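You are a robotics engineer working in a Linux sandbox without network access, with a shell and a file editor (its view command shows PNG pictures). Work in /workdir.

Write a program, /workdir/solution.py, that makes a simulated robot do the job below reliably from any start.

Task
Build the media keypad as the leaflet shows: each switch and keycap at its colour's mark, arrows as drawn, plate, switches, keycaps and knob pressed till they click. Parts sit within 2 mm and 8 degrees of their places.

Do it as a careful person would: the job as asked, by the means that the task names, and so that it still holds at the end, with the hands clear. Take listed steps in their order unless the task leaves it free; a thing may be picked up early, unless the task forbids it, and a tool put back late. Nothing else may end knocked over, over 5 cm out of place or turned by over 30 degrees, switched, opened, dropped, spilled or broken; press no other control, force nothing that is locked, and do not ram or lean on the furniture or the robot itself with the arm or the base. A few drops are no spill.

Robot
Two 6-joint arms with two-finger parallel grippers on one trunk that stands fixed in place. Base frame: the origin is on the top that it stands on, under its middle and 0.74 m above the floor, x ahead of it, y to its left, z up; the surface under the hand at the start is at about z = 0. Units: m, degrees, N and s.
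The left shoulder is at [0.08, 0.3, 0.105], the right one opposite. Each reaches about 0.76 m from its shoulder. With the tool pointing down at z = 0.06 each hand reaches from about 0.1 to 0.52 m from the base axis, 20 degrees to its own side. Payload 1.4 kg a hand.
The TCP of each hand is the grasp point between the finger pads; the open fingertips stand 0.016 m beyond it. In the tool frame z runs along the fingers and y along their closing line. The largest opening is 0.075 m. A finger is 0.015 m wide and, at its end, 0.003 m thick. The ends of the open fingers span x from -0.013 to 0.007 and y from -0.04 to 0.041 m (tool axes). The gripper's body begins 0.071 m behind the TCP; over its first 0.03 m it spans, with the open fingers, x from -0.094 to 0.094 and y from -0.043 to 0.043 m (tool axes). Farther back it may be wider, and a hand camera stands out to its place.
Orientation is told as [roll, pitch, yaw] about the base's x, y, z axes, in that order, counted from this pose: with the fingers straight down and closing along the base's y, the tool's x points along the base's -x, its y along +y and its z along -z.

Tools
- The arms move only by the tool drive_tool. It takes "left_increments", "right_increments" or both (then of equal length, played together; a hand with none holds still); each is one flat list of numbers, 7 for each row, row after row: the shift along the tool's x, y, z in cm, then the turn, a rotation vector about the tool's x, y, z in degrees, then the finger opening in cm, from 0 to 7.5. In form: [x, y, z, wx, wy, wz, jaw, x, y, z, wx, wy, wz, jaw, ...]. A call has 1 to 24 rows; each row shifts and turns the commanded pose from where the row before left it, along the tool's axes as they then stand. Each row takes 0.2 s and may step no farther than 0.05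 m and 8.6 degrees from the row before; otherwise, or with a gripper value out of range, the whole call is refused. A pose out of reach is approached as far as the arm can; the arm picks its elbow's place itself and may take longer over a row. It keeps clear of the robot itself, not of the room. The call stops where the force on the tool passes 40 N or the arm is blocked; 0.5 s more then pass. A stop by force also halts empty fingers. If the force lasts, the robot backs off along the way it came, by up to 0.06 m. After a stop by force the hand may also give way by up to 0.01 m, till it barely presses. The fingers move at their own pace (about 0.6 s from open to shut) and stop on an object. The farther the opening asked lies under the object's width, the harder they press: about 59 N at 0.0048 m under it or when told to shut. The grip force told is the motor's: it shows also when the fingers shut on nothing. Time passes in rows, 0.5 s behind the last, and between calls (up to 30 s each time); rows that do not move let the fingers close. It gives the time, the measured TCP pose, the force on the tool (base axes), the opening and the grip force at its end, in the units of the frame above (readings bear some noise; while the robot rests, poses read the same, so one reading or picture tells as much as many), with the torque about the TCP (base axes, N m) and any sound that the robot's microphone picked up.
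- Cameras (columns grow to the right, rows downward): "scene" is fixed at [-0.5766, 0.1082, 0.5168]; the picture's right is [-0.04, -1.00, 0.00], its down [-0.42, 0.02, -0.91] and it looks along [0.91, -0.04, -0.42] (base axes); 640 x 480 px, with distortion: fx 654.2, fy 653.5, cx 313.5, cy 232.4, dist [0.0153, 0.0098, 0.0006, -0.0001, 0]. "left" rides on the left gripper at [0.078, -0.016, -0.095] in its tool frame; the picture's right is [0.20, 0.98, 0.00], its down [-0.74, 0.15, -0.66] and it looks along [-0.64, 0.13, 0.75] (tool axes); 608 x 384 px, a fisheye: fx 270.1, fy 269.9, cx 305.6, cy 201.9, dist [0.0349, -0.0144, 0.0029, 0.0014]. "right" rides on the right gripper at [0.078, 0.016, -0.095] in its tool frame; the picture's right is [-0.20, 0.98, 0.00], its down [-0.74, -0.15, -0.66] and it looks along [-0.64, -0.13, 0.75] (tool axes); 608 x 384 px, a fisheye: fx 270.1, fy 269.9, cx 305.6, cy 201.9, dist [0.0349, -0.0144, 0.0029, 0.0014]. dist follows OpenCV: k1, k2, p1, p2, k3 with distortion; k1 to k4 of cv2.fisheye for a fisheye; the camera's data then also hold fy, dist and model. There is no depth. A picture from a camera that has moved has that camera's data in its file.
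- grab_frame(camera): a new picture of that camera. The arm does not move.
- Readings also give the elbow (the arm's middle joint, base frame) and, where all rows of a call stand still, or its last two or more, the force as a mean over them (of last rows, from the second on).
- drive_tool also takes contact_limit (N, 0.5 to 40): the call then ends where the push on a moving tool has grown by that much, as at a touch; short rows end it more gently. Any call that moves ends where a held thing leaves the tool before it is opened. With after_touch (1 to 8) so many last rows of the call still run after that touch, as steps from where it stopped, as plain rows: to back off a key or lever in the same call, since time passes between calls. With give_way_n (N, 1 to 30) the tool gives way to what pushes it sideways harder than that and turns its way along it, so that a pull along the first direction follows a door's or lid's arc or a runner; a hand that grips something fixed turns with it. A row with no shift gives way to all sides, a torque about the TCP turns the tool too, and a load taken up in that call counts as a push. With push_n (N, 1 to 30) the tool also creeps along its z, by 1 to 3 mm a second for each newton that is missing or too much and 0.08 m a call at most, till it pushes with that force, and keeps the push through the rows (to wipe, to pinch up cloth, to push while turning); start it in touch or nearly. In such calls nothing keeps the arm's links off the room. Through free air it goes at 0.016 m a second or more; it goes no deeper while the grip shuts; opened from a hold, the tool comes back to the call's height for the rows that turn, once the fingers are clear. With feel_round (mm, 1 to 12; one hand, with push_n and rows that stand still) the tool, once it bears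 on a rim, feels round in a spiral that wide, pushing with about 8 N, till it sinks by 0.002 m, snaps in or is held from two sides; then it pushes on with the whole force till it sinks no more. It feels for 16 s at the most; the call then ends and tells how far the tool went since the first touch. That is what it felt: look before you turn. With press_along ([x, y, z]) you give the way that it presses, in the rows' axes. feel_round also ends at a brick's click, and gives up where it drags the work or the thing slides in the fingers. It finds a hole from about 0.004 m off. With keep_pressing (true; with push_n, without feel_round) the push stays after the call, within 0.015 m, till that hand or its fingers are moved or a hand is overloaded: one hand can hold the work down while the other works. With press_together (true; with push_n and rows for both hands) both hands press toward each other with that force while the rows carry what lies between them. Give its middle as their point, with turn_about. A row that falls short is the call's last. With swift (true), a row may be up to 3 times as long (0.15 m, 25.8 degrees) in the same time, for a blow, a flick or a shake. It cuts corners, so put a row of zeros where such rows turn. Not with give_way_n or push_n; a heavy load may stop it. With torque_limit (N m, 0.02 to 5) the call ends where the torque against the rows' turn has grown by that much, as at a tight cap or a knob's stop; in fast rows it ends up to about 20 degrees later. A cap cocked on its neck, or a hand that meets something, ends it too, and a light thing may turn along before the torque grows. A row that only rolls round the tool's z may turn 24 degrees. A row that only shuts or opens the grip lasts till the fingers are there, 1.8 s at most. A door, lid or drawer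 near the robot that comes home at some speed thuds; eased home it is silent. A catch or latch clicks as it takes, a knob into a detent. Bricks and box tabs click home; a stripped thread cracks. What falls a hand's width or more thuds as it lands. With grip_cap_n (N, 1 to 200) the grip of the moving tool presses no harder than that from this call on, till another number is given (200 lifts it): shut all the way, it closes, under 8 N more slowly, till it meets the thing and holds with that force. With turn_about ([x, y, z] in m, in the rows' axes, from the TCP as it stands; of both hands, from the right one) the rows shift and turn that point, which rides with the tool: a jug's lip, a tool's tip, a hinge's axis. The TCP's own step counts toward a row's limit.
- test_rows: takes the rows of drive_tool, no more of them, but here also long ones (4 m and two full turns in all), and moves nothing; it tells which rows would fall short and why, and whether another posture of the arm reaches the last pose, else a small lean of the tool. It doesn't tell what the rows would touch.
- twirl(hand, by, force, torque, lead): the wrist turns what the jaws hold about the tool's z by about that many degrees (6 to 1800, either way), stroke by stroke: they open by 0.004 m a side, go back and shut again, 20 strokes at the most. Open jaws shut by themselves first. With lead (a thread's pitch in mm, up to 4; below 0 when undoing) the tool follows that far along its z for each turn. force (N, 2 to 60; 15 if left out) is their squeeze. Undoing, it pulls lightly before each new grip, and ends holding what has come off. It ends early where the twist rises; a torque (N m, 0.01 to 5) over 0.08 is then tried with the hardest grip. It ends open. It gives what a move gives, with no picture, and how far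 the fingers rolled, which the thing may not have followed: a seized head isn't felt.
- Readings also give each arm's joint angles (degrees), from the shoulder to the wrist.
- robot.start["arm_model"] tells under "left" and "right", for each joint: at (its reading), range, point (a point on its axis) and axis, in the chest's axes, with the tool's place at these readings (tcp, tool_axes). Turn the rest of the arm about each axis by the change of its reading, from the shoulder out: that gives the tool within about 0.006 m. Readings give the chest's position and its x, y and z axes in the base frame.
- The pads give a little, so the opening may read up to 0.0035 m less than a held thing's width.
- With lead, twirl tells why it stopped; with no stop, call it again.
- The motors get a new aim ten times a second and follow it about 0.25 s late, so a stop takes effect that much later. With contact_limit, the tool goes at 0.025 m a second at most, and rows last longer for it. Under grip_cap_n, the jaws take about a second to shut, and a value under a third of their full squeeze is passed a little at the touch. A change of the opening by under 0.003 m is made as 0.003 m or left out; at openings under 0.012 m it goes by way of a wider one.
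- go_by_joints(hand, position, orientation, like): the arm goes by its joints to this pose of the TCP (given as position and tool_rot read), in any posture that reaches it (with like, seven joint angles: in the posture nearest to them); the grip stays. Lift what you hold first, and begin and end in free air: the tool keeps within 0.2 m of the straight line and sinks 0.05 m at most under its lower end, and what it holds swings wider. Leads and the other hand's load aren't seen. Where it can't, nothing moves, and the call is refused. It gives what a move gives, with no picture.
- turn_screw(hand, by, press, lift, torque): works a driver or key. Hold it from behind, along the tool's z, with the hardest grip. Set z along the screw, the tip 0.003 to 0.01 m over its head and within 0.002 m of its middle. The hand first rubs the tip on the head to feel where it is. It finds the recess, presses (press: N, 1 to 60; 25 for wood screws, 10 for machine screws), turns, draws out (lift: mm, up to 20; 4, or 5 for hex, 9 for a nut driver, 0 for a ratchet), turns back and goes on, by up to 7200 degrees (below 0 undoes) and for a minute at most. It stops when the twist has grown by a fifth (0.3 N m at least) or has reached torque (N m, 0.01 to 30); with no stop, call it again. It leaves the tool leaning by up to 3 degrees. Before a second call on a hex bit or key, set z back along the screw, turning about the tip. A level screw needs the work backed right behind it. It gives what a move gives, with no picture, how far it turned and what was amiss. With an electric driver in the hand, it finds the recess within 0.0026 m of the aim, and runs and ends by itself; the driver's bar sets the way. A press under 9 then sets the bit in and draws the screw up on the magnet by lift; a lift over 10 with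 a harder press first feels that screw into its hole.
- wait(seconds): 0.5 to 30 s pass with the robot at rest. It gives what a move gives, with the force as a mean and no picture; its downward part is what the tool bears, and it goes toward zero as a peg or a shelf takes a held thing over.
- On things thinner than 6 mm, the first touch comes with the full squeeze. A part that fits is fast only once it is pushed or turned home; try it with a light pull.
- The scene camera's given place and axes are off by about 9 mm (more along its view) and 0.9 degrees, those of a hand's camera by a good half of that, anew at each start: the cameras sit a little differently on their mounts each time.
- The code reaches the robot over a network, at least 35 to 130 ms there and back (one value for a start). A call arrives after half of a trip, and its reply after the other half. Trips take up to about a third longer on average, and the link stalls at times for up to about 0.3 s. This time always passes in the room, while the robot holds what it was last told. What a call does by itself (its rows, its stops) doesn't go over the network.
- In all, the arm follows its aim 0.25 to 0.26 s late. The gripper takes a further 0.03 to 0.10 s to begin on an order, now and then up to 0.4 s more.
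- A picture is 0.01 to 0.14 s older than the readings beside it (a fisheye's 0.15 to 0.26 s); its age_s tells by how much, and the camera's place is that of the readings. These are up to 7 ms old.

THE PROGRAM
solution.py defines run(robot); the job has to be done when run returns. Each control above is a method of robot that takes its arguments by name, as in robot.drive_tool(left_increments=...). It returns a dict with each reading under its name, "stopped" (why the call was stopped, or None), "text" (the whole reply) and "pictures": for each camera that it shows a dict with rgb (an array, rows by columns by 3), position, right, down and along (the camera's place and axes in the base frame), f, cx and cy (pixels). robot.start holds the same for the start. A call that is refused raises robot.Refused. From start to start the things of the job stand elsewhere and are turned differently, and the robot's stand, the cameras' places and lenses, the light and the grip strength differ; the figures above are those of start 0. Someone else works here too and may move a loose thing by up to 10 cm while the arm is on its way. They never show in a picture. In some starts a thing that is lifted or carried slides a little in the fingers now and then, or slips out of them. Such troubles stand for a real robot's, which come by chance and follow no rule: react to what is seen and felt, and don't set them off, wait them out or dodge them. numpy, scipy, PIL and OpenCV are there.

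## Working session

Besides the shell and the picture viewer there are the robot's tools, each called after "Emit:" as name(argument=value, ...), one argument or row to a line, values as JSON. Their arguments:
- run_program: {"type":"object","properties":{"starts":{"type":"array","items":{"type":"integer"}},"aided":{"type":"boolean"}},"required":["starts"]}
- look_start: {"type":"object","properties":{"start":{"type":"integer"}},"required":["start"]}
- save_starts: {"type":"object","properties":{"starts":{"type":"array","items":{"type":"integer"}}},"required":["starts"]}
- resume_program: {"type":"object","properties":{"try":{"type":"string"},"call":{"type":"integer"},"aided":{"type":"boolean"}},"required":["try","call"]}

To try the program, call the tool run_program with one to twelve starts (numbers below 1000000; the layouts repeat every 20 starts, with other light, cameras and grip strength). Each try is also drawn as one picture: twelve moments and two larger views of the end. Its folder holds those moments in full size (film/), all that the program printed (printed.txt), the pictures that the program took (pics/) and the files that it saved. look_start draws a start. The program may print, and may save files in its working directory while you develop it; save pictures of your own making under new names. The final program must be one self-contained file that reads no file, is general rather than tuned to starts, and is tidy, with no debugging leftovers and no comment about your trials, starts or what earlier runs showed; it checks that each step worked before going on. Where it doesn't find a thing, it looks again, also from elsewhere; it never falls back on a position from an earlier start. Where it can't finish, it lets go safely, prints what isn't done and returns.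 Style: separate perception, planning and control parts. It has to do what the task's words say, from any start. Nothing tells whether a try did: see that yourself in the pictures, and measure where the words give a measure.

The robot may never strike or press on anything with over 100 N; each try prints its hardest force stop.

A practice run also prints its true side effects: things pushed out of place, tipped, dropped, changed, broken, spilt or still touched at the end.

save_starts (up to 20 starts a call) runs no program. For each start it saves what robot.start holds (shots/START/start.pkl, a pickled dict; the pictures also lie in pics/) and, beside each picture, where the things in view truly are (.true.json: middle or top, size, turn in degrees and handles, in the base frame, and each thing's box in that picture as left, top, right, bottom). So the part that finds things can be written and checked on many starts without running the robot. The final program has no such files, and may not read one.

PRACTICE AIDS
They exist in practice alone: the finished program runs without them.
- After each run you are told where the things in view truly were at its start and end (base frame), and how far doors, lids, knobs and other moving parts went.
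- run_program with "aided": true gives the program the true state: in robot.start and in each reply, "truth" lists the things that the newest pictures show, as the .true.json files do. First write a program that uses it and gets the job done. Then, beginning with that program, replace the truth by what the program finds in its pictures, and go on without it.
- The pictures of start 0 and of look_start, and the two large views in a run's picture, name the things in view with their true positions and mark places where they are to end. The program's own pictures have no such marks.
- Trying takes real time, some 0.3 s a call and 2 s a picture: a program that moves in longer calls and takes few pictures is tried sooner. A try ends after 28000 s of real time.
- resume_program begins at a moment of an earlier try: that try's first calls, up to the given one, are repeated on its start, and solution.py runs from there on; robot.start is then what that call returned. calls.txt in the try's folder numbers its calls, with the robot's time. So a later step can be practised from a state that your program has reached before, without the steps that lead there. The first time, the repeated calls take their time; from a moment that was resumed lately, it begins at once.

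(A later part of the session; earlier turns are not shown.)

```bash
cd /workdir; cat src/i_job.py
```

```text
# ======================================================================================
# The job
# ======================================================================================

SURVEY = np.array([(0, 0, 95, 84, 90, -75), (20, 20, 75, 76, 90, 0), (40, 0, 95, 84, 90, 100),
                   (70, 0, 95, 84, 90, -40), Chain.PARKED], float)
BESIDE = [list(itertools.product((-60, 0, 60), (side * 50, side * 75))) for side in (-1, 1)]
SEARCH = np.vstack([np.zeros((2, 2)), ring(1, 0, sides=4)[:, :2], ring(1.8, 0, sides=6)[:, :2]])


class Hitch(Exception):
    """A step did not work, so the job looks again and tries another way."""


class Impasse(Exception):
    """A part cannot be mounted."""


class Job:
    def __init__(self, robot):
        belief = Belief()
        self.arms = [Arm(robot, belief, side) for side in ("left", "right")]
        self.parts = [Part(belief, design) for design in designs()]
        self.keypad = self.parts[0]
        self.sight = Sight(belief, self.arms, self.parts, robot.start["pictures"]["scene"])
        self.planner = Planner(self.arms, self.sight)
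        self.active = self.arms[0]

    # ---- moving

    def check(self, arm, arrived):
        """Makes sure that a move was made and that what was held still is."""
        held = self.sight.held_by(arm)
        if not arrived:
            arm.set_jaws(arm.jaws)
        if held and arm.opening < 2:
            self.sight.lose(held)
            arm.line(raised(arm.pose, HOVER))
            self.look(arm, [held])
            raise Hitch(f"the {held.name} slipped out of the fingers")
        if not arrived:
            raise Hitch(f"the {arm.side} arm was stopped on its way")

    def line(self, arm, goal):
        self.check(arm, arm.line(goal))

    def go(self, arm, joints, jaws=None):
        crowding = self.planner.crowding(arm)
        if crowding > 4:
            arm.line(raised(arm.pose, min(crowding + 12, HOVER)))
        if arm.adrift:
            arm.align_aim(arm.joints)
        if jaws is not None and abs(jaws - arm.jaws) > 2:
            arm.set_jaws(jaws)
        self.check(arm, arm.run(self.planner.route(arm, joints)[1::2]))

    def park(self, arm):
        if np.abs(arm.joints - Chain.PARKED).max() > 5:
            self.go(arm, Chain.PARKED)

    def travel(self, arm, joints, jaws=None):
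        """Takes one arm to a posture, with the other out of its way."""
        if np.isnan(joints).any():
            raise Hitch("the place is out of reach")
        self.park(self.arms[1 - self.arms.index(arm)])
        self.active = arm
        self.go(arm, joints, jaws)

    # ---- looking

    def look(self, arm, wanted=()):
        view = arm.picture()
        self.sight.survey(arm, view, wanted)
        return view

    def look_round(self, wander=False):
        """Surveys the table with each empty hand."""
        for arm in self.arms:
            for joints in [] if self.sight.held_by(arm) else SURVEY:
                with contextlib.suppress(Hitch):
                    self.travel(arm, self.planner.outlook(arm, joints, wander), 75)
                    self.sight.overlook(arm, arm.picture())
            self.sight.leaflet.locate()

    def find(self, part):
        """Follows up sightings till a part is recognised; where they run out, the hands look round again."""
        visited, rounds = [], 0
        while part.frame is None:
            point = self.planner.lead(part, visited)
            if point is None or len(visited) > 8:
                if rounds == 4:
                    raise Impasse(f"the {part.name} is not to be found")
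                visited, rounds = [], rounds + 1
                part.lenience = 0.15 * rounds
                self.look_round(wander=True)
                continue
            visited.append(point)
            arm, tool = self.planner.viewpoint(point, part.large, self.active) or (None, None)
            if arm:
                self.planner.shun(arm, tool)
                with contextlib.suppress(Hitch):
                    self.travel(arm, arm.joints_for(tool))
                    self.look(arm)

    def expect(self, arm, part):
        """Looks at a part that the hand has come to, and makes sure that it is still where it was."""
        before = part.pose
        view = self.look(arm, [part])
        if part.frame is not None and not part.large:
            self.sight.confirm(arm, view, part)
        if part.frame is None or max(gap(before, part.pose)) > 15:
            raise Hitch(f"the {part.name} does not lie as it did")

    # ---- taking and setting down

    def pick(self, leg, part):
        arm = leg.arm

        def over(height):
            return raised(part.pose @ leg.grasp, height)

        def approach(height):
            self.line(arm, over(height))
            before = part.pose
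            if self.sight.follow(arm, arm.picture(), part) is False and height > 2:
                part.forget()
            if part.frame is None or gap(before, part.pose)[1] > 15:
                raise Hitch(f"the {part.name} does not lie as it did")

        self.travel(arm, arm.joints_for(over(HOVER)), leg.width + 14)
        self.expect(arm, part)
        approach(20 if part.large else apply(part.pose, part.points)[:, 2].max() - apply(over(0), TIP)[2] + 6)
        approach(1.5)
        self.check(arm, arm.trim(over(0), TIP, np.array([np.inf, 0.12, np.inf, 0.2, 0.3, 0.6])))
        if gap(over(0), arm.pose)[0] > 3:
            raise Hitch(f"the hand does not get down to the {part.name}")
        arm.set_jaws(0)
        note('GRIP', part.name, arm.opening, twist_between(over(0), arm.pose)[:3])
        if not -4.5 < arm.opening - leg.width < 1.5:
            arm.set_jaws(leg.width + 14)
            arm.line(raised(arm.pose, HOVER))
            part.forget()
            raise Hitch(f"the fingers did not close on the {part.name} as they should")
        part.grip(arm, leg.grasp)
        self.line(arm, raised(arm.pose, HOVER))
        self.look(arm)
        note_held(leg, part)

    def let_go(self, arm, part, width):
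        arm.relax()
        arm.set_jaws(width + 8)
        part.pass_to(None, spread((0.7, 0.7, 1.5), 1.5))
        arm.line(raised(arm.pose, HOVER))

    def set_down(self, leg, part):
        """Sets the held part on the table, to take it anew from another side or with the other hand."""
        arm = leg.arm

        def over(height):
            return shift(z=height) @ leg.place @ inverse(part.frame)

        self.travel(arm, arm.joints_for(over(HOVER)))
        self.look(arm)
        if not self.planner.room().is_clear(leg.place[None], part, 4)[0]:
            raise Hitch("something lies where the part was to be set down")
        if not leg.has_slid(part):
            self.line(arm, over(5))
            self.check(arm, arm.sink(over(-4), part.frame[:3, 3]))
            self.let_go(arm, part, leg.width)
            part.loosen((2, 2, 1), (2, 2, 5))
            self.look(arm, [part])

    # ---- mounting

    def sight_in(self, arm, part):
        """Measures the held part and the keypad from close by."""
        view = arm.picture()
        self.sight.follow(arm, view, part)
        if self.sight.follow(arm, view, self.keypad) is False and not part.large:
            raise Hitch("the keypad does not lie as it did")

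    def insert(self, leg, part):
        """Lowers the held part into its seat, searching round the aim where it is caught on the rim."""
        arm, design, keypad = leg.arm, part.design, self.keypad

        def over(height, offset=(0, 0)):
            if leg.has_slid(part):
                raise Hitch(f"the {part.name} has turned in the fingers")
            return keypad.pose @ leg.seat @ shift(*offset, height) @ inverse(part.frame)

        def sitting():
            return inverse(keypad.pose @ leg.seat) @ part.pose

        def approach(height, offset=(0, 0)):
            for _ in range(3):
                self.line(arm, over(height, offset))
                self.sight_in(arm, part)
                if max(gap(shift(*offset, height), sitting())) < 2.2 + height / 15:
                    break

        for offsets in BESIDE if part.large else [[(0, 0)]]:
            tool = self.planner.best_view(arm, [over(HOVER, offset) for offset in offsets], keypad)
            self.travel(arm, arm.joints_for(tool))
            self.expect(arm, keypad)
        approach(design.rim + 16)
        clicks, highest = arm.clicks, 0
        for count, offset in enumerate(SEARCH * (1.3 if part.large else 0.7)):
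            approach(design.rim + 4, offset)
            tolerances = np.array([np.inf, np.inf, np.inf, 0.06, 0.08, 0.15 if part.large else 0.5])
            self.check(arm, arm.trim(over(design.rim, offset), part.frame[:3, 3], tolerances))
            self.check(arm, arm.sink(over(-2), part.frame[:3, 3]))
            entered = sitting()[2, 3] < (design.rim + design.sunk) / 2 + 0.3
            note_try(self, leg, part, offset, entered)
            if entered or design.rim < 3 or count % 4 == 3:
                self.press(arm, part.frame[:3, 3], design.force)
                part.loosen((0.3, 0.05, 0.5), (0.2, 1, 0.2))
            keypad.loosen((0.3, 0.3, 0), (0, 0, 0.15))
            highest = max(highest, sitting()[2, 3])
            if arm.clicks > clicks or sitting()[2, 3] < max(design.sunk, highest - 1.3 - design.rim / 3):
                self.let_go(arm, part, leg.width)
                return self.inspect(arm, part, arm.clicks > clicks)
        raise Hitch(f"the {part.name} does not go in")

    def press(self, arm, point, limit):
        """Pushes down with a point of the tool, harder and harder till something clicks."""
        clicks = arm.clicks
        for force in np.arange(6, max(limit, 6) + 1, 3.7):
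            pushed = arm.push(point, -force * Z)
            note('  press', force, arm.force, arm.clicks - clicks)
            if not pushed or arm.clicks > clicks or np.linalg.norm(arm.force) > 34:
                break
        arm.relax()
        if arm.clicks == clicks:
            self.check(arm, True)

    def tamp(self, part):
        """Presses a part home with the shut fingertips, where it stands in its seat but has not clicked."""

        def over(height, axes):
            return shift(*apply(part.pose, part.design.crown) + height * Z) @ pose(rotation=axes[:3, :3]) @ shift(*-TIP)

        poses = [over(30, turn(Z, yaw) @ pose(rotation=POINTING_DOWN) @ turn(Y, pitch))
                 for yaw in range(0, 360, 30) for pitch in (-30, -15, 0, 15)]
        arm, tool = self.planner.handiest(poses, self.active)
        self.planner.shun(arm, tool)
        self.travel(arm, arm.joints_for(tool), 0)
        self.look(arm, [part])
        if part.frame is None or not self.sight.is_seated(part, 2.5):
            raise Hitch(f"the {part.name} does not stand in its seat")
        self.line(arm, over(5, tool))
        self.sight.follow(arm, arm.picture(), self.keypad)
        clicks = arm.clicks
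        part.tampings += 1
        self.check(arm, arm.trim(over(2, tool), TIP, np.array([np.inf, np.inf, np.inf, 0.15, 0.15, np.inf])))
        self.check(arm, arm.sink(over(-3, tool), TIP))
        self.press(arm, TIP, part.design.force + 4)
        arm.line(raised(arm.pose, HOVER))
        part.loosen(0.7, 1.5)
        self.inspect(arm, part, arm.clicks > clicks)

    def inspect(self, arm, part, clicked):
        """Looks how a part sits in its seat, and counts it as mounted once it has clicked.

        So is one that sits truly and yields no more to the fingertips, as its click may have gone unheard.
        """
        self.keypad.loosen((0.5, 0.5, 0), (0, 0, 0.3))
        view = arm.picture()
        seen = self.sight.follow(arm, view, part)
        self.sight.follow(arm, view, self.keypad)
        note_seated(part, (seen, clicked), twist_between(np.eye(4), self.sight.sitting(part)[1]))
        if clicked or (seen and part.tampings >= 2 and self.sight.is_seated(part, 1.2)):
            self.sight.mount(part)
        elif seen is False:
            part.forget()

    def advance(self, part):
        """Takes the next step toward mounting a part."""
        self.find(self.keypad)
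        self.find(part)
        if self.sight.is_seated(part, 3 if part.large else 2.2) and part.tampings < 2:
            return self.tamp(part) if part.design.force else self.sight.mount(part)
        leg = self.planner.leg(part, self.keypad) or (part.holder and self.planner.riddance(part))
        if not leg:
            if not part.holder:
                part.forget()
            raise Hitch(f"there is no way to bring the {part.name} to its place")
        tool = (leg.place if part.holder else part.pose) @ leg.grasp
        try:
            (self.pick if not part.holder else self.set_down if leg.seat is None else self.insert)(leg, part)
        except Hitch:
            self.planner.shun(leg.arm, tool)
            raise

    def mount(self, part):
        for _ in range(30):
            try:
                self.advance(part)
            except Hitch as hitch:
                print(f"Trying again: {hitch}.")
                note('HITCH', hitch)
            if part in self.sight.mounted:
                return
        raise Impasse(f"the {part.name} could not be mounted")

    def build(self):
        for arm in self.arms:
            self.sight.overlook(arm, arm.view)
            arm.align_aim(arm.joints + (0, -2, -2, 4, 0, 0))
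            arm.align_aim(arm.joints + (0, -2, 0, 2, 0, 0))
        self.sight.leaflet.locate()
        self.look_round()
        for part in self.parts[1:]:
            self.mount(part)

    def withdraw(self):
        """Sets down what a hand still holds and takes both hands clear."""
        for arm, _ in itertools.product(self.arms, range(3)):
            with contextlib.suppress(Hitch):
                held = self.sight.held_by(arm)
                leg = held and self.planner.riddance(held)
                if leg:
                    self.set_down(leg, held)
                if not self.sight.held_by(arm):
                    self.park(arm)


def run(robot):
    job = JOB[0] = Job(robot)
    try:
        job.build()
    except Impasse as impasse:
        missing = [part.name for part in job.parts[1:] if part not in job.sight.mounted]
        print(f"Not finished, since {impasse}. Not mounted: {', '.join(missing)}.")
    else:
        print("The keypad is built.")
    job.withdraw()
```

```bash
cd /workdir; cat src/f_plan.py src/h_control.py
```

```text
# ======================================================================================
# Planning
# ======================================================================================

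HOVER = 40.0
STOPOVER = 18.0     # the cost of setting a part down and taking it anew
TOO_COSTLY = 150.0


def rise(tools):
    """The way up for a tool that keeps its pads in their planes."""
    closing = tools[..., :3, 1]
    return unit(Z - closing * closing[..., 2:])


def raised(tools, height):
    tools = tools.copy()
    tools[..., :3, 3] += height * rise(tools)
    return tools


def widened(image, radius):
    size = 2 * round(radius / Ground.CELL) + 1
    return cv2.dilate(image, cv2.getStructuringElement(cv2.MORPH_ELLIPSE, (size, size)))


class Room:
    """What a plan has to keep clear of: the table, the known parts, clutter and the leaflet."""

    CLUTTER = 18

    def __init__(self, ground, leaflet, parts):
        self.ground, self.leaflet = ground, leaflet
        self.tops = np.zeros(ground.SHAPE, np.float32)
        solids = [apply(part.pose, solid.vertices) for part in parts for solid in part.solids]
        for points in sorted(solids, key=lambda points: points[:, 2].max()):
            cv2.fillConvexPoly(self.tops, cv2.convexHull(np.int32(ground.cells(points)[::-1]).T), points[:, 2].max())
        heights = np.maximum(self.tops, self.CLUTTER * np.float32(ground.labels == Ground.CLUTTER))
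        self.near, self.wide = widened(heights, 4), widened(heights, 12)

    def crowding(self, points, moving):
        """Cost of each set of points. A hand on its way needs more room than one that is placed."""
        cells, heights = self.ground.cells(points), points[..., 2]

        def sunk(tops):
            return (tops[cells] - heights).max(-1)

        intrusion = self.leaflet.intrusion(points).max(-1)
        cost = 0.5 * (intrusion + 25).clip(0) + 60 * ramp(intrusion, -3, 15) + 100 * ramp(sunk(self.tops), 0, 2)
        if moving:
            return cost + (sunk(self.wide) + 22).clip(0)
        return cost + 5 * ramp(sunk(self.near), 0, 4) + 1.5 * ramp(sunk(self.wide), 0, 8)

    def is_clear(self, places, part, margin):
        """Whether a part would have the table to itself at each of these places."""
        heights = self.wide if margin > 4 else self.near
        return heights[self.ground.cells(apply(places, part.contour()))].max(1, initial=0) == 0

    def cost(self, arm, joints, opening, moving=False, load=np.zeros((0, 3))):
        """Cost of each posture, from the joints' limits, the robot itself and the room."""
        margin = arm.chain.margin(joints)
        costs = np.where(margin > 1, (10 - margin).clip(0) ** 2 / 20, np.inf)
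        able = margin > 1
        centres, radii = hand_balls(opening, arm.chain.sign)
        clearance = arm.chain.clearance(joints[able], np.vstack([centres, load]), np.r_[radii, np.zeros(len(load))])
        points = apply(arm.tools_at(joints[able]), np.vstack([hand_probes(opening), load]))
        stretched = (75 - joints[able, 2]).clip(0) / 14
        costs[able] += (15 - clearance).clip(0) ** 2 / 15 + self.crowding(points, moving) + (not moving) * stretched ** 2
        return costs


@dataclass
class Leg:
    """One carry: the arm, the tool's pose on the part, and where the part goes."""

    arm: Hand
    grasp: np.ndarray
    width: float
    place: np.ndarray
    seat: np.ndarray    # the part's pose in the keypad; none where it is only set down on the way

    def has_slid(self, part):
        """Whether the held part sits so differently by now that the carry has to be planned anew."""
        return max(gap(inverse(self.grasp), part.frame)) > 5.5


class Planner:
    """Chooses routes, points of view and grasps, and shuns those that have failed."""

    def __init__(self, arms, sight):
        self.arms, self.sight = arms, sight
        self.failures = []
        self.random = np.random.default_rng(1)

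    def room(self, without=None):
        sight = self.sight
        return Room(sight.ground, sight.leaflet, [part for part in sight.known() if part is not without and not part.holder])

    def _load(self, arm):
        held = self.sight.held_by(arm)
        return apply(held.frame, held.contour()) if held else np.zeros((0, 3))

    def crowding(self, arm):
        """How much too near to things the hand is for setting out."""
        return self.room().crowding(apply(arm.pose, np.vstack([hand_probes(arm.opening), self._load(arm)])), True)

    def shun(self, arm, tool):
        self.failures.append((arm, tool))

    def _shunning(self, arm, tools):
        costs = np.zeros(len(tools))
        for failed, tool in self.failures:
            alike = (tools[:, :3, :3] * tool[:3, :3]).sum((1, 2)) > 1 + 2 * np.cos(20 * DEG)
            costs += 7 * (failed is arm) * alike * (np.linalg.norm(tools[:, :3, 3] - tool[:3, 3], axis=1) < 25)
        return costs

    def route(self, arm, goal):
        """Joint angles on the way to a goal: the straight way, bent as far as needed but never swung outward."""
        room, load = self.room(), self._load(arm)
        low, high = arm.chain.LOW + 1.5, arm.chain.HIGH - 1.5
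        low[0] = min(arm.joints[0], goal[0]) - 2
        shares = np.linspace(0, 1, 17)[1:, None]
        straight = arm.joints + shares * (goal - arm.joints)
        bows = np.c_[np.sin(np.pi * shares).clip(0) ** 0.7, np.sin(2 * np.pi * shares)]
        usual = np.array([[10, 10, 12, 10, 10, 20], [5, 5, 6, 5, 5, 10]])
        best = np.zeros((2, 6))
        for scale in (1, 1, 1, 0.5, 0.5, 0.25, 0.25):
            bends = best + scale * usual * self.random.standard_normal((50, 2, 6))
            bends[:2] = best, 0.7 * best
            paths = np.clip(straight + bows @ bends, low, high)
            costs = room.cost(arm, paths.reshape(-1, 6), arm.opening, True, load).reshape(len(paths), -1).clip(0, 500)
            totals = costs.sum(1) + 4 * ((bends / usual) ** 2).sum((1, 2))
            best, path, worst = bends[totals.argmin()], paths[totals.argmin()], costs[totals.argmin()]
            if worst.max() < worst[[0, -1]].max() + 3 and worst.sum() < 40:
                break
        note('route', arm.side, goal, 'worst', worst.max(), 'ends', worst[[0, -1]], 'bend', best[0])
        return path

    def outlook(self, arm, joints, wander):
        """A posture for a survey near the given one, drawn in as far as it takes to stay well off the leaflet."""
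        shares = np.linspace(0, 1, 6)
        joints = joints + wander * self.random.uniform((0, -4, 0, -8, -10, -18), (10, 0, 4, 0, 10, 18))
        postures = joints + shares[:, None] * np.minimum(joints[1] + 20, 30) * np.array([0, -1, 0.9, 0.1, 0, 0])
        nearness = self.sight.leaflet.intrusion(apply(arm.tools_at(postures), hand_probes(75))).max(1) + 80
        return postures[(self.room().cost(arm, postures, 75, True) + 0.2 * nearness.clip(0) + 3 * shares).argmin()]

    def _viewing(self, room, arm, tools, points):
        """Cost of looking at some points from each tool pose."""
        costs = room.cost(arm, arm.joints_for(tools), arm.opening, True, self._load(arm))
        return costs + 15 * (1 - self.sight.visible(arm, tools, points)) + (tilt(-tools) / 20) ** 2

    def best_view(self, arm, tools, part):
        """The tool pose among these that is easiest to reach and shows the most of a part."""
        return tools[self._viewing(self.room(), arm, np.array(tools), apply(part.pose, part.contour())).argmin()]

    def handiest(self, tools, active):
        """The arm and the tool pose among these that are best for pressing down with shut fingers."""
        room, tools = self.room(), np.array(tools)
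        costs = np.array([room.cost(arm, arm.joints_for(tools), 0) + self._shunning(arm, tools)
                          + (tilt(-tools) / 10) ** 2 + 3 * (arm is not active) for arm in self.arms])
        arm, tool = np.unravel_index(costs.argmin(), costs.shape)
        return self.arms[arm], tools[tool]

    def lead(self, part, visited):
        """The most promising point at which to look for a part, given those looked at already, or None."""
        sight = self.sight
        blobs = [blob for blob in sight.sightings if blob.tone == part.design.tone
                 and (blob.area > 1200) == part.large and not sight.leaflet.hides(blob.eye, blob.ray)]
        points = np.array([blob.at(10) for blob in blobs]).reshape(-1, 3)
        near = 70 if part.large else 25
        backing = (np.linalg.norm(points[:, None] - points, axis=-1) < near).sum(1).clip(0, 4)
        leads = [(blob.distance / 200 + abs(np.log(blob.area / (7000 if part.large else 300))) - count / 2, point)
                 for blob, point, count in zip(blobs, points, backing)]
        if part.last_seen is not None:
            around = ring(85, 10, *part.last_seen[:2], 5)
            leads += [(1.5, np.r_[part.last_seen[:2], 10]), *((4, point) for point in around[sight.outside(around) < 30])]
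        leads = [(cost + sight.outside(point) / 100 + 3 * sum(np.linalg.norm(point - before) < near for before in visited), point)
                 for cost, point in leads if sight.leaflet.intrusion(point) < 0]
        cost, point = min(leads, key=lambda lead: lead[0], default=(np.inf, None))
        return point if cost < 6.5 else None

    def viewpoint(self, point, large, active):
        """An arm and a tool pose from which a part at a point would show well, or None."""
        distance, radius = (235, 85) if large else (170, 25)
        around = np.vstack([point, *(ring(size, point[2], *point[:2], 8) for size in (radius / 2, radius))])
        axes = np.array([turn(Z, yaw) @ pose(rotation=POINTING_DOWN) @ turn(Y, pitch) @ turn(X, lean)
                         for yaw in range(0, 360, 30) for pitch in (-20, 0, 20, 40) for lean in (-25, 0, 25)])
        gazes = unit(np.array([(-0.34, 0, 0.94), (-0.5, 0, 0.87), (-0.35, 0.45, 0.82), (-0.35, -0.45, 0.82)]))
        slant = np.arccos(-gazes @ axes[:, 2, :3].T).ravel() / DEG
        room, options = self.room(), []
        for arm, other in zip(self.arms, self.arms[::-1]):
            tools = np.vstack([pose(point) @ axes @ pose(-arm.seat[:3, 3] - distance * gaze) for gaze in gazes])
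            costs = self._viewing(room, arm, tools, around) + self._shunning(arm, tools) + ((slant - 20) / 15) ** 2
            costs += 2 * (arm is not active) + 25 * bool(self.sight.held_by(other))
            options.append((costs.min(), arm, tools[costs.argmin()]))
        cost, arm, tool = min(options, key=lambda option: option[0])
        note('viewpoint', point, arm.side, cost)
        return (arm, tool) if cost < TOO_COSTLY / 3 else None

    def _holding(self, room, places, grasps, widths, spare, upright):
        """Cost of holding a part at each place, for each arm and each grasp."""
        tools = np.array(places)[:, None] @ grasps
        lean = tilt(-tools)
        able = lean < 55
        costs = np.full((len(places), len(self.arms), len(grasps)), np.inf)
        for index, arm in enumerate(self.arms):
            there, above = (room.cost(arm, arm.joints_for(raised(tools[able], height)), max(widths) + spare)
                            for height in (0, HOVER))
            costs[:, index][able] = (np.maximum(there, above) + self._shunning(arm, tools[able])
                                     + upright * (lean[able] / 15) ** 2)
        return costs.reshape(len(places), -1)

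    def _stopovers(self, room, part, rests):
        """Poses on bare table at which a part may be set down."""
        spots = self.sight.bare_spots(room, 24, 60 if part.large else 25)
        places = np.array([shift(*spot) @ turn(Z, yaw) @ rest
                           for spot in spots for yaw in range(0, 360, 30) for rest in rests]).reshape(-1, 4, 4)
        return places[room.is_clear(places, part, 12)]

    def riddance(self, part):
        """The carry that sets a held part down as it is, or None."""
        room, arm, grasp = self.room(), part.holder, inverse(part.frame)
        lying = pose(rotation=part.pose[:3, :3])
        places = self._stopovers(room, part, [shift(z=-apply(lying, part.points)[:, 2].min()) @ lying])
        costs = room.cost(arm, arm.joints_for(places @ grasp), arm.opening + 10) + self._shunning(arm, places @ grasp)
        return Leg(arm, grasp, arm.opening + 2, places[costs.argmin()], None) if (costs < TOO_COSTLY).any() else None

    def leg(self, part, keypad):
        """The first carry of the cheapest way to bring a part to its seat, or None."""
        design, room = part.design, self.room(without=part)
        grasps, widths = map(list, zip(*design.grasps()))
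        if part.holder:
            grasps, widths = grasps + [inverse(part.frame)], widths + [widths[0]]
        grasps = np.array(grasps)
        if part.holder:
            start = np.full((len(self.arms), len(grasps)), np.inf)
            start[self.arms.index(part.holder), -1] = 0
        else:
            start = self._holding(room, [part.pose], grasps, widths, 14, 0.5)
        seats = [self.sight.seat(part) @ turn(Z, yaw) for yaw in design.turns]
        places = [keypad.pose @ seat for seat in seats]
        to_go = seated = self._holding(room, places, grasps, widths, 8, 1.3)
        there, resting = seated[:0], design.resting()
        for rests, worth in ((resting[:1], STOPOVER), ([] if part.large else resting[1:], 2.5 * STOPOVER)):
            stops = self._stopovers(room, part, rests) if rests and (start.ravel() + to_go).min() > worth else []
            if len(stops):
                places, seats = places + list(stops), seats + [None] * len(stops)
                there = np.vstack([there, self._holding(room, stops, grasps, widths, 14, 0.5)])
                for _ in range(2):
                    to_go = np.vstack([seated, there + STOPOVER + (there + to_go.min(0)).min(1, keepdims=True)])
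        totals = start.ravel() + to_go
        place, choice = np.unravel_index(totals.argmin(), totals.shape)
        arm, grasp = divmod(choice, len(grasps))
        note('leg', part.name, self.arms[arm].side, 'cost', totals.min(), start.ravel()[choice], 'tilt', tilt(-grasps[grasp]), 'to', places[place][:3, 3], 'SEAT' if seats[place] is not None else 'STOPOVER')
        if totals.min() < TOO_COSTLY:
            return Leg(self.arms[arm], grasps[grasp], widths[grasp], places[place], seats[place])
        return None


# ======================================================================================
# Control
# ======================================================================================


class Arm(Hand):
    """Moves one arm. Goals are true poses; the aim is what the joints were last told."""

    STIFFNESS = np.array([80, 80, 80, 10, 10, 10]) * 1000 * DEG ** 2
    STICTION = np.array([0.1, 0.15, 0.2, 0.03, 0.06, 0.05])
    PULSE_GAIN = np.array([0.5, 0.6, 0.6, 0.45, 0.45, 0.45])
    FINE = (1, 3, 4, 5)     # the shoulder and the wrist, which suffice for the last millimetres

    def __init__(self, robot, belief, side):
        super().__init__(belief, side, robot.start)
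        self.robot = robot
        self._aim_at(self.joints)
        self.jaws = 75.0
        self.reply = robot.start
        self.clicks = 0
        self.adrift = True

    @property
    def force(self):
        return np.array(self.reply[self.side + "_contact_force"])

    @property
    def lag(self):
        """By how much friction holds each joint back; the shoulder's grows with its load."""
        reach = np.hypot(*(self.chain.tool(self.joints)[:2, 3] - self.chain.foot[:2]))
        return np.array([0.17, max(0.25, 0.0015 * reach), 0.42, 0.28, 0.24, 0.3])

    def _call(self, control, **arguments):
        """Tells whether the robot did all that it was asked to."""
        try:
            self._take(control(**arguments))
            if not self.reply["stopped"] and "out of reach" not in self.reply["text"]:
                return True
        except self.robot.Refused:
            pass
        self._aim_at(self.joints)
        self.adrift = True
        return False

    def _take(self, reply):
        self.reply = reply
        self.read(reply)
        note_reply(self, reply)
        heard = " ".join(line for line in reply["text"].lower().splitlines() if line.startswith("heard"))
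        self.clicks += heard.count("snap") + heard.count("click")

    def _row(self, tool):
        """The next row toward a pose. The robot takes rows to two decimals, so the rest is carried on."""
        step = inverse(self.command) @ tool
        row = np.r_[step[:3, 3] / 10, spin_vector(step[:3, :3]) / DEG, self.jaws / 10].round(2)
        self.command = self.command @ pose(row[:3] * 10, spin(row[3:6] * DEG))
        return row

    def _aim_at(self, joints):
        self.aim, self.command = joints, self.chain.tool(joints)

    def drive(self, aims, step=40.0):
        """Leads the aim through sets of joint angles, with a row or more for each. Tells whether all rows ran."""
        rows = []
        for aim in np.clip(aims, self.chain.LOW, self.chain.HIGH):
            way = self.chain.tool(np.linspace(self.aim, aim, 21))
            distance, angle = np.max([gap(*pair) for pair in zip(way, way[1:])], axis=0) * 20
            count = int(max(distance / step, angle / 7.5)) + 1
            rows += [self._row(tool) for tool in self.chain.tool(np.linspace(self.aim, aim, count + 1)[1:])]
            self.aim = aim
        for first in range(0, len(rows), 24):
            increments = {self.side + "_increments": np.ravel(rows[first:first + 24]).tolist()}
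            if not self._call(self.robot.drive_tool, **increments):
                return False
        return True

    def run(self, path):
        """Leads the joints through a path of readings, each aim ahead by what friction holds back."""
        lead, lag, here, aims = self.aim - self.joints, self.lag, self.joints, []
        for joints in path:
            way = joints - here
            lead = lead + np.clip(np.abs(way) / 0.3, 0, 1) * (lag * np.sign(way) - lead)
            aims.append(joints + lead)
            here = joints
        return self.drive(aims)

    def line(self, goal):
        """Moves straight to a true pose."""
        start = self.pose
        twist, (distance, angle) = twist_between(start, goal), gap(start, goal)
        shares = np.linspace(0, 1, int(max(distance / 8, angle / 2.5)) + 2)[1:]
        return self.run([self.joints_near(moved(start, twist * share), np.zeros(3)) for share in shares])

    def trim(self, goal, point, tolerances):
        """Brings a point of the tool to its place at a goal by short pulses, which move a stuck joint by little.

        It ends where the joints that hold still give way, since the hand then bears on something.
        """
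        resting, elbow = (self.aim + self.joints) / 2, self.joints[2]
        for _ in range(8):
            miss = self.joints_near(goal, point, self.FINE) - self.joints
            off = np.abs(miss) > tolerances
            if not off.any() or elbow - self.joints[2] > 0.8:
                break
            pulse = np.sign(miss) * (self.lag + self.STICTION) + miss.clip(-0.6, 0.6) * (1 / self.PULSE_GAIN - 1)
            resting = np.where(off, self.joints + miss, resting)
            if not self.drive([resting + off * pulse, resting, resting]):
                return False
        return True

    def sink(self, goal, point):
        """Lowers a point of the tool to its height at a goal by the shoulder alone, so that the wrist stays as it is."""
        way = self.joints_near(goal, point, self.FINE)[1] - self.joints[1]
        aims = np.tile(self.aim, (2, 1))
        aims[:, 1] = self.joints[1] + self.lag[1] + np.array([-0.1, way])
        return self.drive(aims, step=2.5)

    def push(self, point, force):
        """Presses with a point of the tool. Each joint is aimed ahead by what its share of the force bends it."""
        bend = self.chain.slopes(self.joints, point)[:3].T @ force / self.STIFFNESS
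        return self.drive([self.joints + bend + self.lag * np.tanh(bend)] * 2, step=12)

    def relax(self):
        self.drive([self.joints], step=20)

    def align_aim(self, joints):
        """Tells the motors a pose outright, so that the aim is known again."""
        tool = self.chain.tool(np.clip(joints, self.chain.LOW, self.chain.HIGH))
        angles = Rotation.from_matrix(tool[:3, :3] @ POINTING_DOWN).as_euler("xyz", degrees=True).round()
        position = tool[:3, 3].round()
        aim = self.chain.joints(tool_pose(position, angles))
        if self.chain.margin(aim) > 0 and self._call(self.robot.go_by_joints, hand=self.side,
                                                     position=(position / 1000).tolist(), orientation=angles.tolist()):
            self._aim_at(aim)
            self.adrift = False

    def set_jaws(self, opening):
        self.jaws = float(np.clip(opening, 0, 75))
        self.drive([self.aim])

    def picture(self):
        self.drive([self.aim])
        reply = self.robot.grab_frame(camera=self.side)
        note_picture(self, reply)
        self.view = View(reply["pictures"][self.side])
        return self.view
```

```bash
cd /workdir; cat src/b_shapes.py; cat dev/n.sh; cat dev/tr.py
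```

```text
# ======================================================================================
# The parts and the robot, as known beforehand
# ======================================================================================
# The keypad's x points toward the knob and the colour marks lie at -y. Each part's origin
# is the middle of its lowest face when it stands as it will in the keypad.

COLOURS = ("red", "yellow", "green", "blue", "purple")
KEY_X = dict(zip(COLOURS, (-64, -41, -18, 5, 28)))
KNOB_X = 58
PINS = ((-81, 15), (-81, -15), (81, 0))


def bore(radius, low, high, x=0.0, y=0.0):
    return prism(ring(radius, low, x, y, 12), high - low)


def taper(low_half, low, high_half, high, corner=0.0):
    return np.vstack([rectangle(low_half, low_half, low, corner=corner), rectangle(high_half, high_half, high, corner=corner)])


def case_shape():
    solids = [Solid("black", prism(rectangle(87.4, 22.6, 3, corner=1.5), 9), step=4),
              *(Solid("black", prism(rectangle(72, 3.5, 12, y=y), 3.3), step=8) for y in (-15.6, 15.6)),
              Solid("black", prism(rectangle(88, 23.5, 0), 4), step=None)]
    for pin in PINS:
        solids.append(Solid("brass", bore(3.7, 12, 15.4, *pin)))
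        solids.append(Solid("brass", np.vstack([bore(2.2, 15.4, 21.8, *pin), ring(0.8, 24, *pin, 12)])))
    return solids


def board_shape():
    holes = [bore(2.88, 0, 1.4, *pin) for pin in PINS] + [bore(2.27, 0, 1.4, x) for x in KEY_X.values()]
    return [Solid("board", prism(rectangle(88, 23.95, 0, corner=3), 1.4), holes, step=4),
            Solid("steel", prism(rectangle(6, 6, 1.4, KNOB_X), 5.2), step=None),
            Solid("steel", bore(3, 6.6, 19, KNOB_X)),
            Solid("steel", prism(rectangle(4.5, 3.7, 1.4, 40, 20.5), 3.2), step=None)]


def plate_shape():
    holes = [bore(2.92, -0.1, 5, *pin) for pin in PINS]
    holes += [taper(7.3, -0.1, 7.17, 5) + x * X for x in (*KEY_X.values(), KNOB_X)]
    holes.append(prism(rectangle(6, 6, -0.1, 40, 21), 5.1))
    marks = [Solid(colour, prism(rectangle(6.96, 2.95, 5, x, -19), 0.03), step=3) for colour, x in KEY_X.items()]
    return [Solid("white", prism(rectangle(89, 26, -0.1, corner=3.5), 5.1), holes, step=4), *marks]


def switch_shape(colour):
    return [Solid("black", prism(ring(1.9, 0, sides=8), 3)),
            Solid("black", taper(6.55, 3.05, 6.91, 7.57, 0.94)),
            Solid(colour, taper(7.62, 7.57, 7.62, 8.65)),
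            Solid(colour, taper(7.6, 8.65, 6.53, 13.91, 1.84)),
            Solid("white", taper(2.61, 13.91, 2.61, 17.91), step=1.2)]


CAP_TOP = 10.93


def keycap_shape(colour):
    def arrow(back, tip, half):
        return np.array([(back, -half, CAP_TOP), (back, half, CAP_TOP), (tip, 0, CAP_TOP)])

    double = [arrow(-4.04, -0.29, 2.88), arrow(0.23, 4.04, 2.88)]
    signs = {"red": [ring(3.1, CAP_TOP, sides=12)], "yellow": [half * (-1, 1, 1) for half in double],
             "green": [arrow(-2.18, 3.28, 4.25)], "blue": double, "purple": [rectangle(2.85, 2.85, CAP_TOP)]}
    body = np.vstack([rectangle(9.03, 9.03, 0, corner=2.23), rectangle(7.71, 7.71, CAP_TOP, corner=1.95)])
    return [Solid(colour, body), *(Solid("white", prism(sign, 0.05), step=1.2) for sign in signs[colour])]


def knob_shape():
    rings = [ring(radius, z, sides=24) for radius, z in ((10.66, 0), (10.66, 14.4), (10.4, 14.9))]
    return [Solid("black", np.vstack(rings), step=2.5)]


# One finger in the tool's frame, with its pad at y = 0: its cross sections from tip to root.
TIP_X, TIP_Z = 1.5, 15.5
TIP = np.array([TIP_X, 0, TIP_Z])
FINGER = ([(6.9, 0, TIP_Z), (6.9, 2.8, TIP_Z), (-3.9, 0, TIP_Z), (-3.9, 2.8, TIP_Z), (-15.7, 0, 2.6)],
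          [(7.05, 0.86, -11.7), (7.05, 7.5, -11.7), (-28.7, 0.86, -11.7), (-28.7, 4, -11.7)],
          [(7, 3.4, -53.9), (7, 25.2, -53.9), (-66.3, 3.4, -53.9), (-66.3, 8, -53.9)],
          [(7, 4.4, -78.4), (7, 25, -78.4), (-86, 4.4, -78.4), (-86, 12, -78.4)])


def fingers_shape(opening):
    return [Solid("finger", (np.array(low + high) + opening / 2 * Y) * (1, side, 1), step=3)
            for side in (1, -1) for low, high in zip(FINGER, FINGER[1:])]


def hand_probes(opening):
    """Points on the outside of the fingers, the gripper's body, the camera and the wrist."""
    heights = (-78.4, -53.9, -11.7, 2.6, TIP_Z)
    sections = [(7, 25, -86, 12), (7, 25, -66, 8), (7, 7.5, -29, 4), (7, 5, -16, 2), (7, 2.8, -3.9, 2.8)]
    finger = [(7, 0, TIP_Z), (-3.9, 0, TIP_Z), (-16, 0, 2.6)]
    for z in (TIP_Z, 9, 2.6, -4.5, -12, -25, -40, -54, -71):
        corners = np.array([np.interp(z, heights, values) for values in zip(*sections)])
        finger += [(*point, z) for point in np.linspace(corners[:2], corners[2:], 4)]
    finger = np.array(finger) + opening / 2 * Y
    boxes = (((-94, 10), range(-45, 46, 15), (-71, -101)), ((63, 97), (-33, 0, 33), (-83, -117)),
             ((-80, -8), (-36, 36), (-140, -210)))
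    return np.vstack([finger, finger * (1, -1, 1), *(list(itertools.product(*box)) for box in boxes)])


def hand_balls(opening, sign):
    """Centres and radii of the balls that the robot keeps clear of itself."""
    finger = np.array([(0, 0, 8, 11), (-10, -1, -31, 26), (-13, 8, -65, 29), (-78, 10, -63, 24)]) + (0, opening / 2, 0, 0)
    balls = np.vstack([finger, finger * (1, -1, 1, 1), (-43, 0, -119, 32), (-48, 0, -180, 43), (84, sign * 19, -115, 20)])
    return balls[:, :3], balls[:, 3]


@dataclass
class Design:
    """What the leaflet tells of a part, and how it is handled."""

    name: str
    solids: list
    tone: str               # the colour by which it is spotted
    seat: tuple = ()        # its origin in the keypad
    turns: tuple = (0,)     # the turns about its upright at which it looks the same
    rests: tuple = ()       # the other ways in which it may lie, as turns about its x and y
    widths: dict = None     # for each turn of the fingers about its upright, the width between them
    grip: tuple = ()        # the point that is gripped
    floor: float = 0        # how low the fingers may reach on it
    rim: float = 0          # how high over its seat it is caught when the aim is off
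    sunk: float = 0         # how high it seems to stand at most once it has gone in
    force: float = 0        # the hardest push (N) to make it click; none where it only lies in place
    crown: tuple = ()       # the point on which a fingertip may press it home

    def resting(self):
        """Its poses on a level top, upright first."""
        points = np.vstack([solid.vertices for solid in self.solids])
        frames = [turn(X, roll) @ turn(Y, pitch) for roll, pitch in ((0, 0), *self.rests)]
        return [shift(z=-apply(frame, points)[:, 2].min()) @ frame for frame in frames]

    def grasps(self):
        """Tool poses in its frame, with their widths. However the tool is pitched, it reaches to the floor."""
        for yaw, width in self.widths.items():
            for pitch in range(-180, 180, 15):
                slant = abs((pitch + 45) % 90 - 45) * DEG
                depth = (self.grip[2] - self.floor - 5.4 * np.sin(slant)) / np.cos(slant)
                axes = turn(Z, yaw) @ pose(rotation=POINTING_DOWN) @ turn(Y, pitch)
                yield shift(*self.grip) @ axes @ shift(-TIP_X, 0, depth - TIP_Z), width


def designs():
    """The case, then the other parts in the leaflet's order."""
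    quarters = (0, 90, 180, 270)
    yield Design("keypad case", case_shape(), "brass")
    yield Design("circuit board", board_shape(), "green", (0, 0, 15.4), rests=((0, 12), (0, -12), (0, 25), (0, -25)),
                 widths=dict.fromkeys(quarters, 12), grip=(KNOB_X, 0, 4.5), floor=2.8, rim=8.6, sunk=4.5)
    yield Design("switch plate", plate_shape(), "white", (0, 0, 17),
                 widths={0: 52, 180: 52}, grip=(0, 0, 2.5), floor=0.8, rim=7, sunk=3.2, force=32, crown=(0, 15, 5))
    for colour, x in KEY_X.items():
        yield Design(colour + " key switch", switch_shape(colour), colour, (x, 0, 14.44), quarters, ((0, 99), (0, 31)),
                     widths=dict.fromkeys(quarters, 15), grip=(0, 0, 11.5), floor=9.4,
                     rim=4.6, sunk=1.5, force=20, crown=(0, 0, 18))
    for colour, x in KEY_X.items():
        yield Design(colour + " keycap", keycap_shape(colour), colour, (x, 0, 30.3),
                     quarters if colour in ("red", "purple") else (0,), ((97, 0), (-97, 0), (0, 97), (0, -97), (180, 0)),
                     widths=dict.fromkeys(quarters, 17.5), grip=(0, 0, 5.5), floor=3.5,
                     rim=2.2, sunk=0.5, force=24, crown=(0, 0, CAP_TOP))
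    twelfths = tuple(range(0, 360, 30))
    yield Design("volume knob", knob_shape(), "black", (KNOB_X, 0, 24), twelfths, ((0, 90),),
                 widths=dict.fromkeys(twelfths, 21.3), grip=(0, 0, 7.5), floor=5,
                 rim=10.5, sunk=4, force=32, crown=(0, 0, 15))


class Chain:
    """The links of one arm: swivel, shoulder, elbow, wrist pitch, wrist yaw and roll."""

    LOW = np.array([-148, -88, 2, -88, 2, -118.0])
    HIGH = np.array([173, 118, 175, 88, 178, 118.0])
    SHOULDER = np.array([20, 0, 105.0])
    UPPER, FORE, BEND, WRIST = 264.0, 252.25, 13.77, 74.5
    TOOL = np.array([44, 0, 165.9])
    PARKED = np.array([0, -20, 115, 82, 90, 0.0])

    def __init__(self, side):
        self.sign = 1 if side == "right" else -1
        self.foot = np.array([60, -self.sign * 300.0, 0])

    def skeleton(self, joints):
        """Places of the shoulder, the elbow and the two wrist axes, for one set of joint angles or a stack."""
        swivel, shoulder, elbow, pitch = np.moveaxis(joints, -1, 0)[:4, ..., None] * DEG
        outward = np.cos(swivel) * X + self.sign * np.sin(swivel) * Y
        slopes = (shoulder, shoulder + elbow - self.BEND * DEG, shoulder + elbow + pitch)
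        points = [self.foot + self.SHOULDER[0] * outward + self.SHOULDER[2] * Z]
        for length, slope in zip((self.UPPER, self.FORE, self.WRIST), slopes):
            points.append(points[-1] + length * (np.sin(slope) * outward + np.cos(slope) * Z))
        return points

    def tool(self, joints):
        swivel, shoulder, elbow, pitch, yaw, roll = np.moveaxis(joints, -1, 0) * DEG
        axes = (spin_about(2, self.sign * swivel) @ spin_about(1, shoulder + elbow + pitch)
                @ spin_about(0, self.sign * (yaw - np.pi / 2)) @ spin_about(2, self.sign * roll))
        tools = np.tile(np.eye(4), (*np.shape(swivel), 1, 1))
        tools[..., :3, :3], tools[..., :3, 3] = axes, self.skeleton(joints)[-1] + axes @ self.TOOL
        return tools

    def slopes(self, joints, point=(0, 0, 0)):
        """Twist of a point of the tool per degree of each joint."""
        here, *nudged = self.tool(np.vstack([joints, joints + 0.01 * np.eye(6)])) @ pose(point)
        return np.array([twist_between(here, there) for there in nudged]).T / 0.01

    def joints(self, tools):
        """Joint angles for one tool pose or a stack of them; NaN where out of reach."""
        axes = tools[..., :3, :3]
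        wrist = tools[..., :3, 3] - axes @ self.TOOL - self.foot
        swivel = np.arctan2(wrist[..., 1], wrist[..., 0])
        cos, sin = np.cos(swivel)[..., None], np.sin(swivel)[..., None]
        ahead = cos * axes[..., 0, :] + sin * axes[..., 1, :]
        aside = cos * axes[..., 1, :] - sin * axes[..., 0, :]
        slope = np.arctan2(ahead[..., 2], axes[..., 2, 2]) % (2 * np.pi)
        out = np.hypot(wrist[..., 0], wrist[..., 1]) - self.SHOULDER[0] - self.WRIST * np.sin(slope)
        up = wrist[..., 2] - self.SHOULDER[2] - self.WRIST * np.cos(slope)
        fold = (out ** 2 + up ** 2 - self.UPPER ** 2 - self.FORE ** 2) / (2 * self.UPPER * self.FORE)
        fold = np.arccos(np.where(np.abs(fold) < 1, fold, np.nan))
        shoulder = np.arctan2(out, up) - np.arctan2(self.FORE * np.sin(fold), self.UPPER + self.FORE * np.cos(fold))
        elbow = fold + self.BEND * DEG
        yaw = np.pi / 2 - self.sign * np.arcsin(aside[..., 2].clip(-1, 1))
        roll = self.sign * np.arctan2(aside[..., 0], aside[..., 1])
        return np.stack([self.sign * swivel, shoulder, elbow, slope - shoulder - elbow, yaw, roll], -1) / DEG

    def margin(self, joints):
        """Degrees left to the nearest joint limit or to a stretched elbow."""
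        low = np.maximum(self.LOW, (-180, -180, self.BEND + 12, -180, 0, -180))
        return np.nan_to_num(np.minimum(joints - low, self.HIGH - joints).min(-1), nan=-90)

    def clearance(self, joints, centres, radii):
        """Room left between balls on the tool and the robot itself, the other arm being parked."""
        shoulder, elbow, wrist, _ = (point[:, None] for point in self.skeleton(joints))
        hand = apply(self.tool(joints), centres)
        balls = np.concatenate([hand, wrist, (2 * wrist + elbow) / 3], 1) * (1, -self.sign, 1)
        capsules = (((0, 0, 0), (0, 0, 22), 53), ((7, 0, 74), (-257, 0, 674), 23),
                    ((65, 220, 40), (65, 380, 40), 32), ((65, -220, 40), (65, -380, 40), 32),
                    ((80, -300, 105), (-10, -300, 353), 65), ((210, -300, 160), (215, -300, 250), 80),
                    ((215, -300, 260), (215, -300, 400), 130))
        room = np.min([distance_to_segment(balls, np.array(start), np.array(end)) - radius
                       for start, end, radius in capsules], axis=0) - np.r_[radii, 40, 35]
        return np.minimum(room.min(1), (distance_to_segment(hand, shoulder, elbow) - radii - 43).min(1))


#!/bin/bash
# n.sh RUN k0 k1 [extra exclude pattern]
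awk -v a=$2 -v b=$3 '{k=substr($1,2)+0} k>=a&&k<=b' /workdir/runs/$1/notes.txt | grep -v "${4:-fit \|route\|press\|guess\|arrow\|viewpoint}" | sed 's/  */ /g; s/key switch/sw/; s/keycap/cap/; s/circuit //; s/switch plate/plate/; s/keypad case/case/' | cut -c1-170
"""trace: python tr.py RUN k0 k1"""
import sys
from again import *
run,k0,k1=sys.argv[1],int(sys.argv[2]),int(sys.argv[3])
def patch(s): return s+'''
_nr=note_reply
def note_reply(arm,d):
    r=REC[0]; e=r.log[-1]; n=len(e[1].get(arm.side+'_increments',[]))//7
    note('      ',arm.side[0],n,'q',arm.joints,'lead',arm.aim-arm.joints,'p',apply(arm.pose,TIP).round(1),'F',arm.force,'w',arm.opening); _nr(arm,d)
'''
again(run,k1,quiet=k0,patch=patch)
```

```bash
cd /workdir; cat runs/019_start56/printed.txt | uniq -c | head -30; grep -n "HITCH" runs/019_start56/notes.txt | head -8; grep -n "blue keycap" runs/019_start56/notes.txt | grep -v "fit " | head
```

```text
      1 Trying again: the green key switch has turned in the fingers.
      1 Trying again: the green key switch does not lie as it did.
      1 Trying again: the purple key switch does not stand in its seat.
      1 Trying again: the purple key switch has turned in the fingers.
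      1 Trying again: something lies where the part was to be set down.
      1 Trying again: the blue keycap does not lie as it did.
     28 Trying again: the right arm was stopped on its way.
      1 Not finished, since the blue keycap could not be mounted. Not mounted: blue keycap, purple keycap, volume knob.
      1 cpu 87 calls 858
278:[291 374] HITCH the green key switch has turned in the fingers
309:[307 400] HITCH the green key switch does not lie as it did
467:[441 547] HITCH the purple key switch does not stand in its seat
569:[531 641] HITCH the purple key switch has turned in the fingers
715:[661 791] HITCH something lies where the part was to be set down
830:[748 890] HITCH the blue keycap does not lie as it did
852:[767 915] HITCH the right arm was stopped on its way
856:[770 918] HITCH the right arm was stopped on its way
51:[64 96] FOUND blue keycap [198.4 -31.5  10.6] yaw -62 tilt 91 | true [-50. -68.   6.] yaw -9 tilt 0
237:[256 338] FOUND blue keycap [-50.8 -68.1   1.1] yaw -9 tilt 2 | true [-50. -68.   6.] yaw -9 tilt 0
246:[267 348]    arrow blue keycap d220 f0.67 [0.95 0.41 0.91 0.41]
825:[743 880] leg blue keycap right cost 30.18 4.33 tilt 45.0 to [300.   0.   0.] STOPOVER
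830:[748 890] HITCH the blue keycap does not lie as it did
834:[751 897] FOUND blue keycap [-108.2  -30.5    3.2] yaw -12 tilt 2 | true [-109.  -30.    6.] yaw -13 tilt 0
835:[751 897] leg blue keycap right cost 22.85 1.0 tilt 15.0 to [180.  70.   0.] STOPOVER
838:[754 903]    arrow blue keycap d182 f0.96 [0.97 0.36 0.9  0.35]
841:[757 906]    arrow blue keycap d154 f0.95 [0.97 0.33 0.85 0.34]
843:[760 908]    arrow blue keycap d144 f0.93 [0.97 0.37 0.86 0.36]
```

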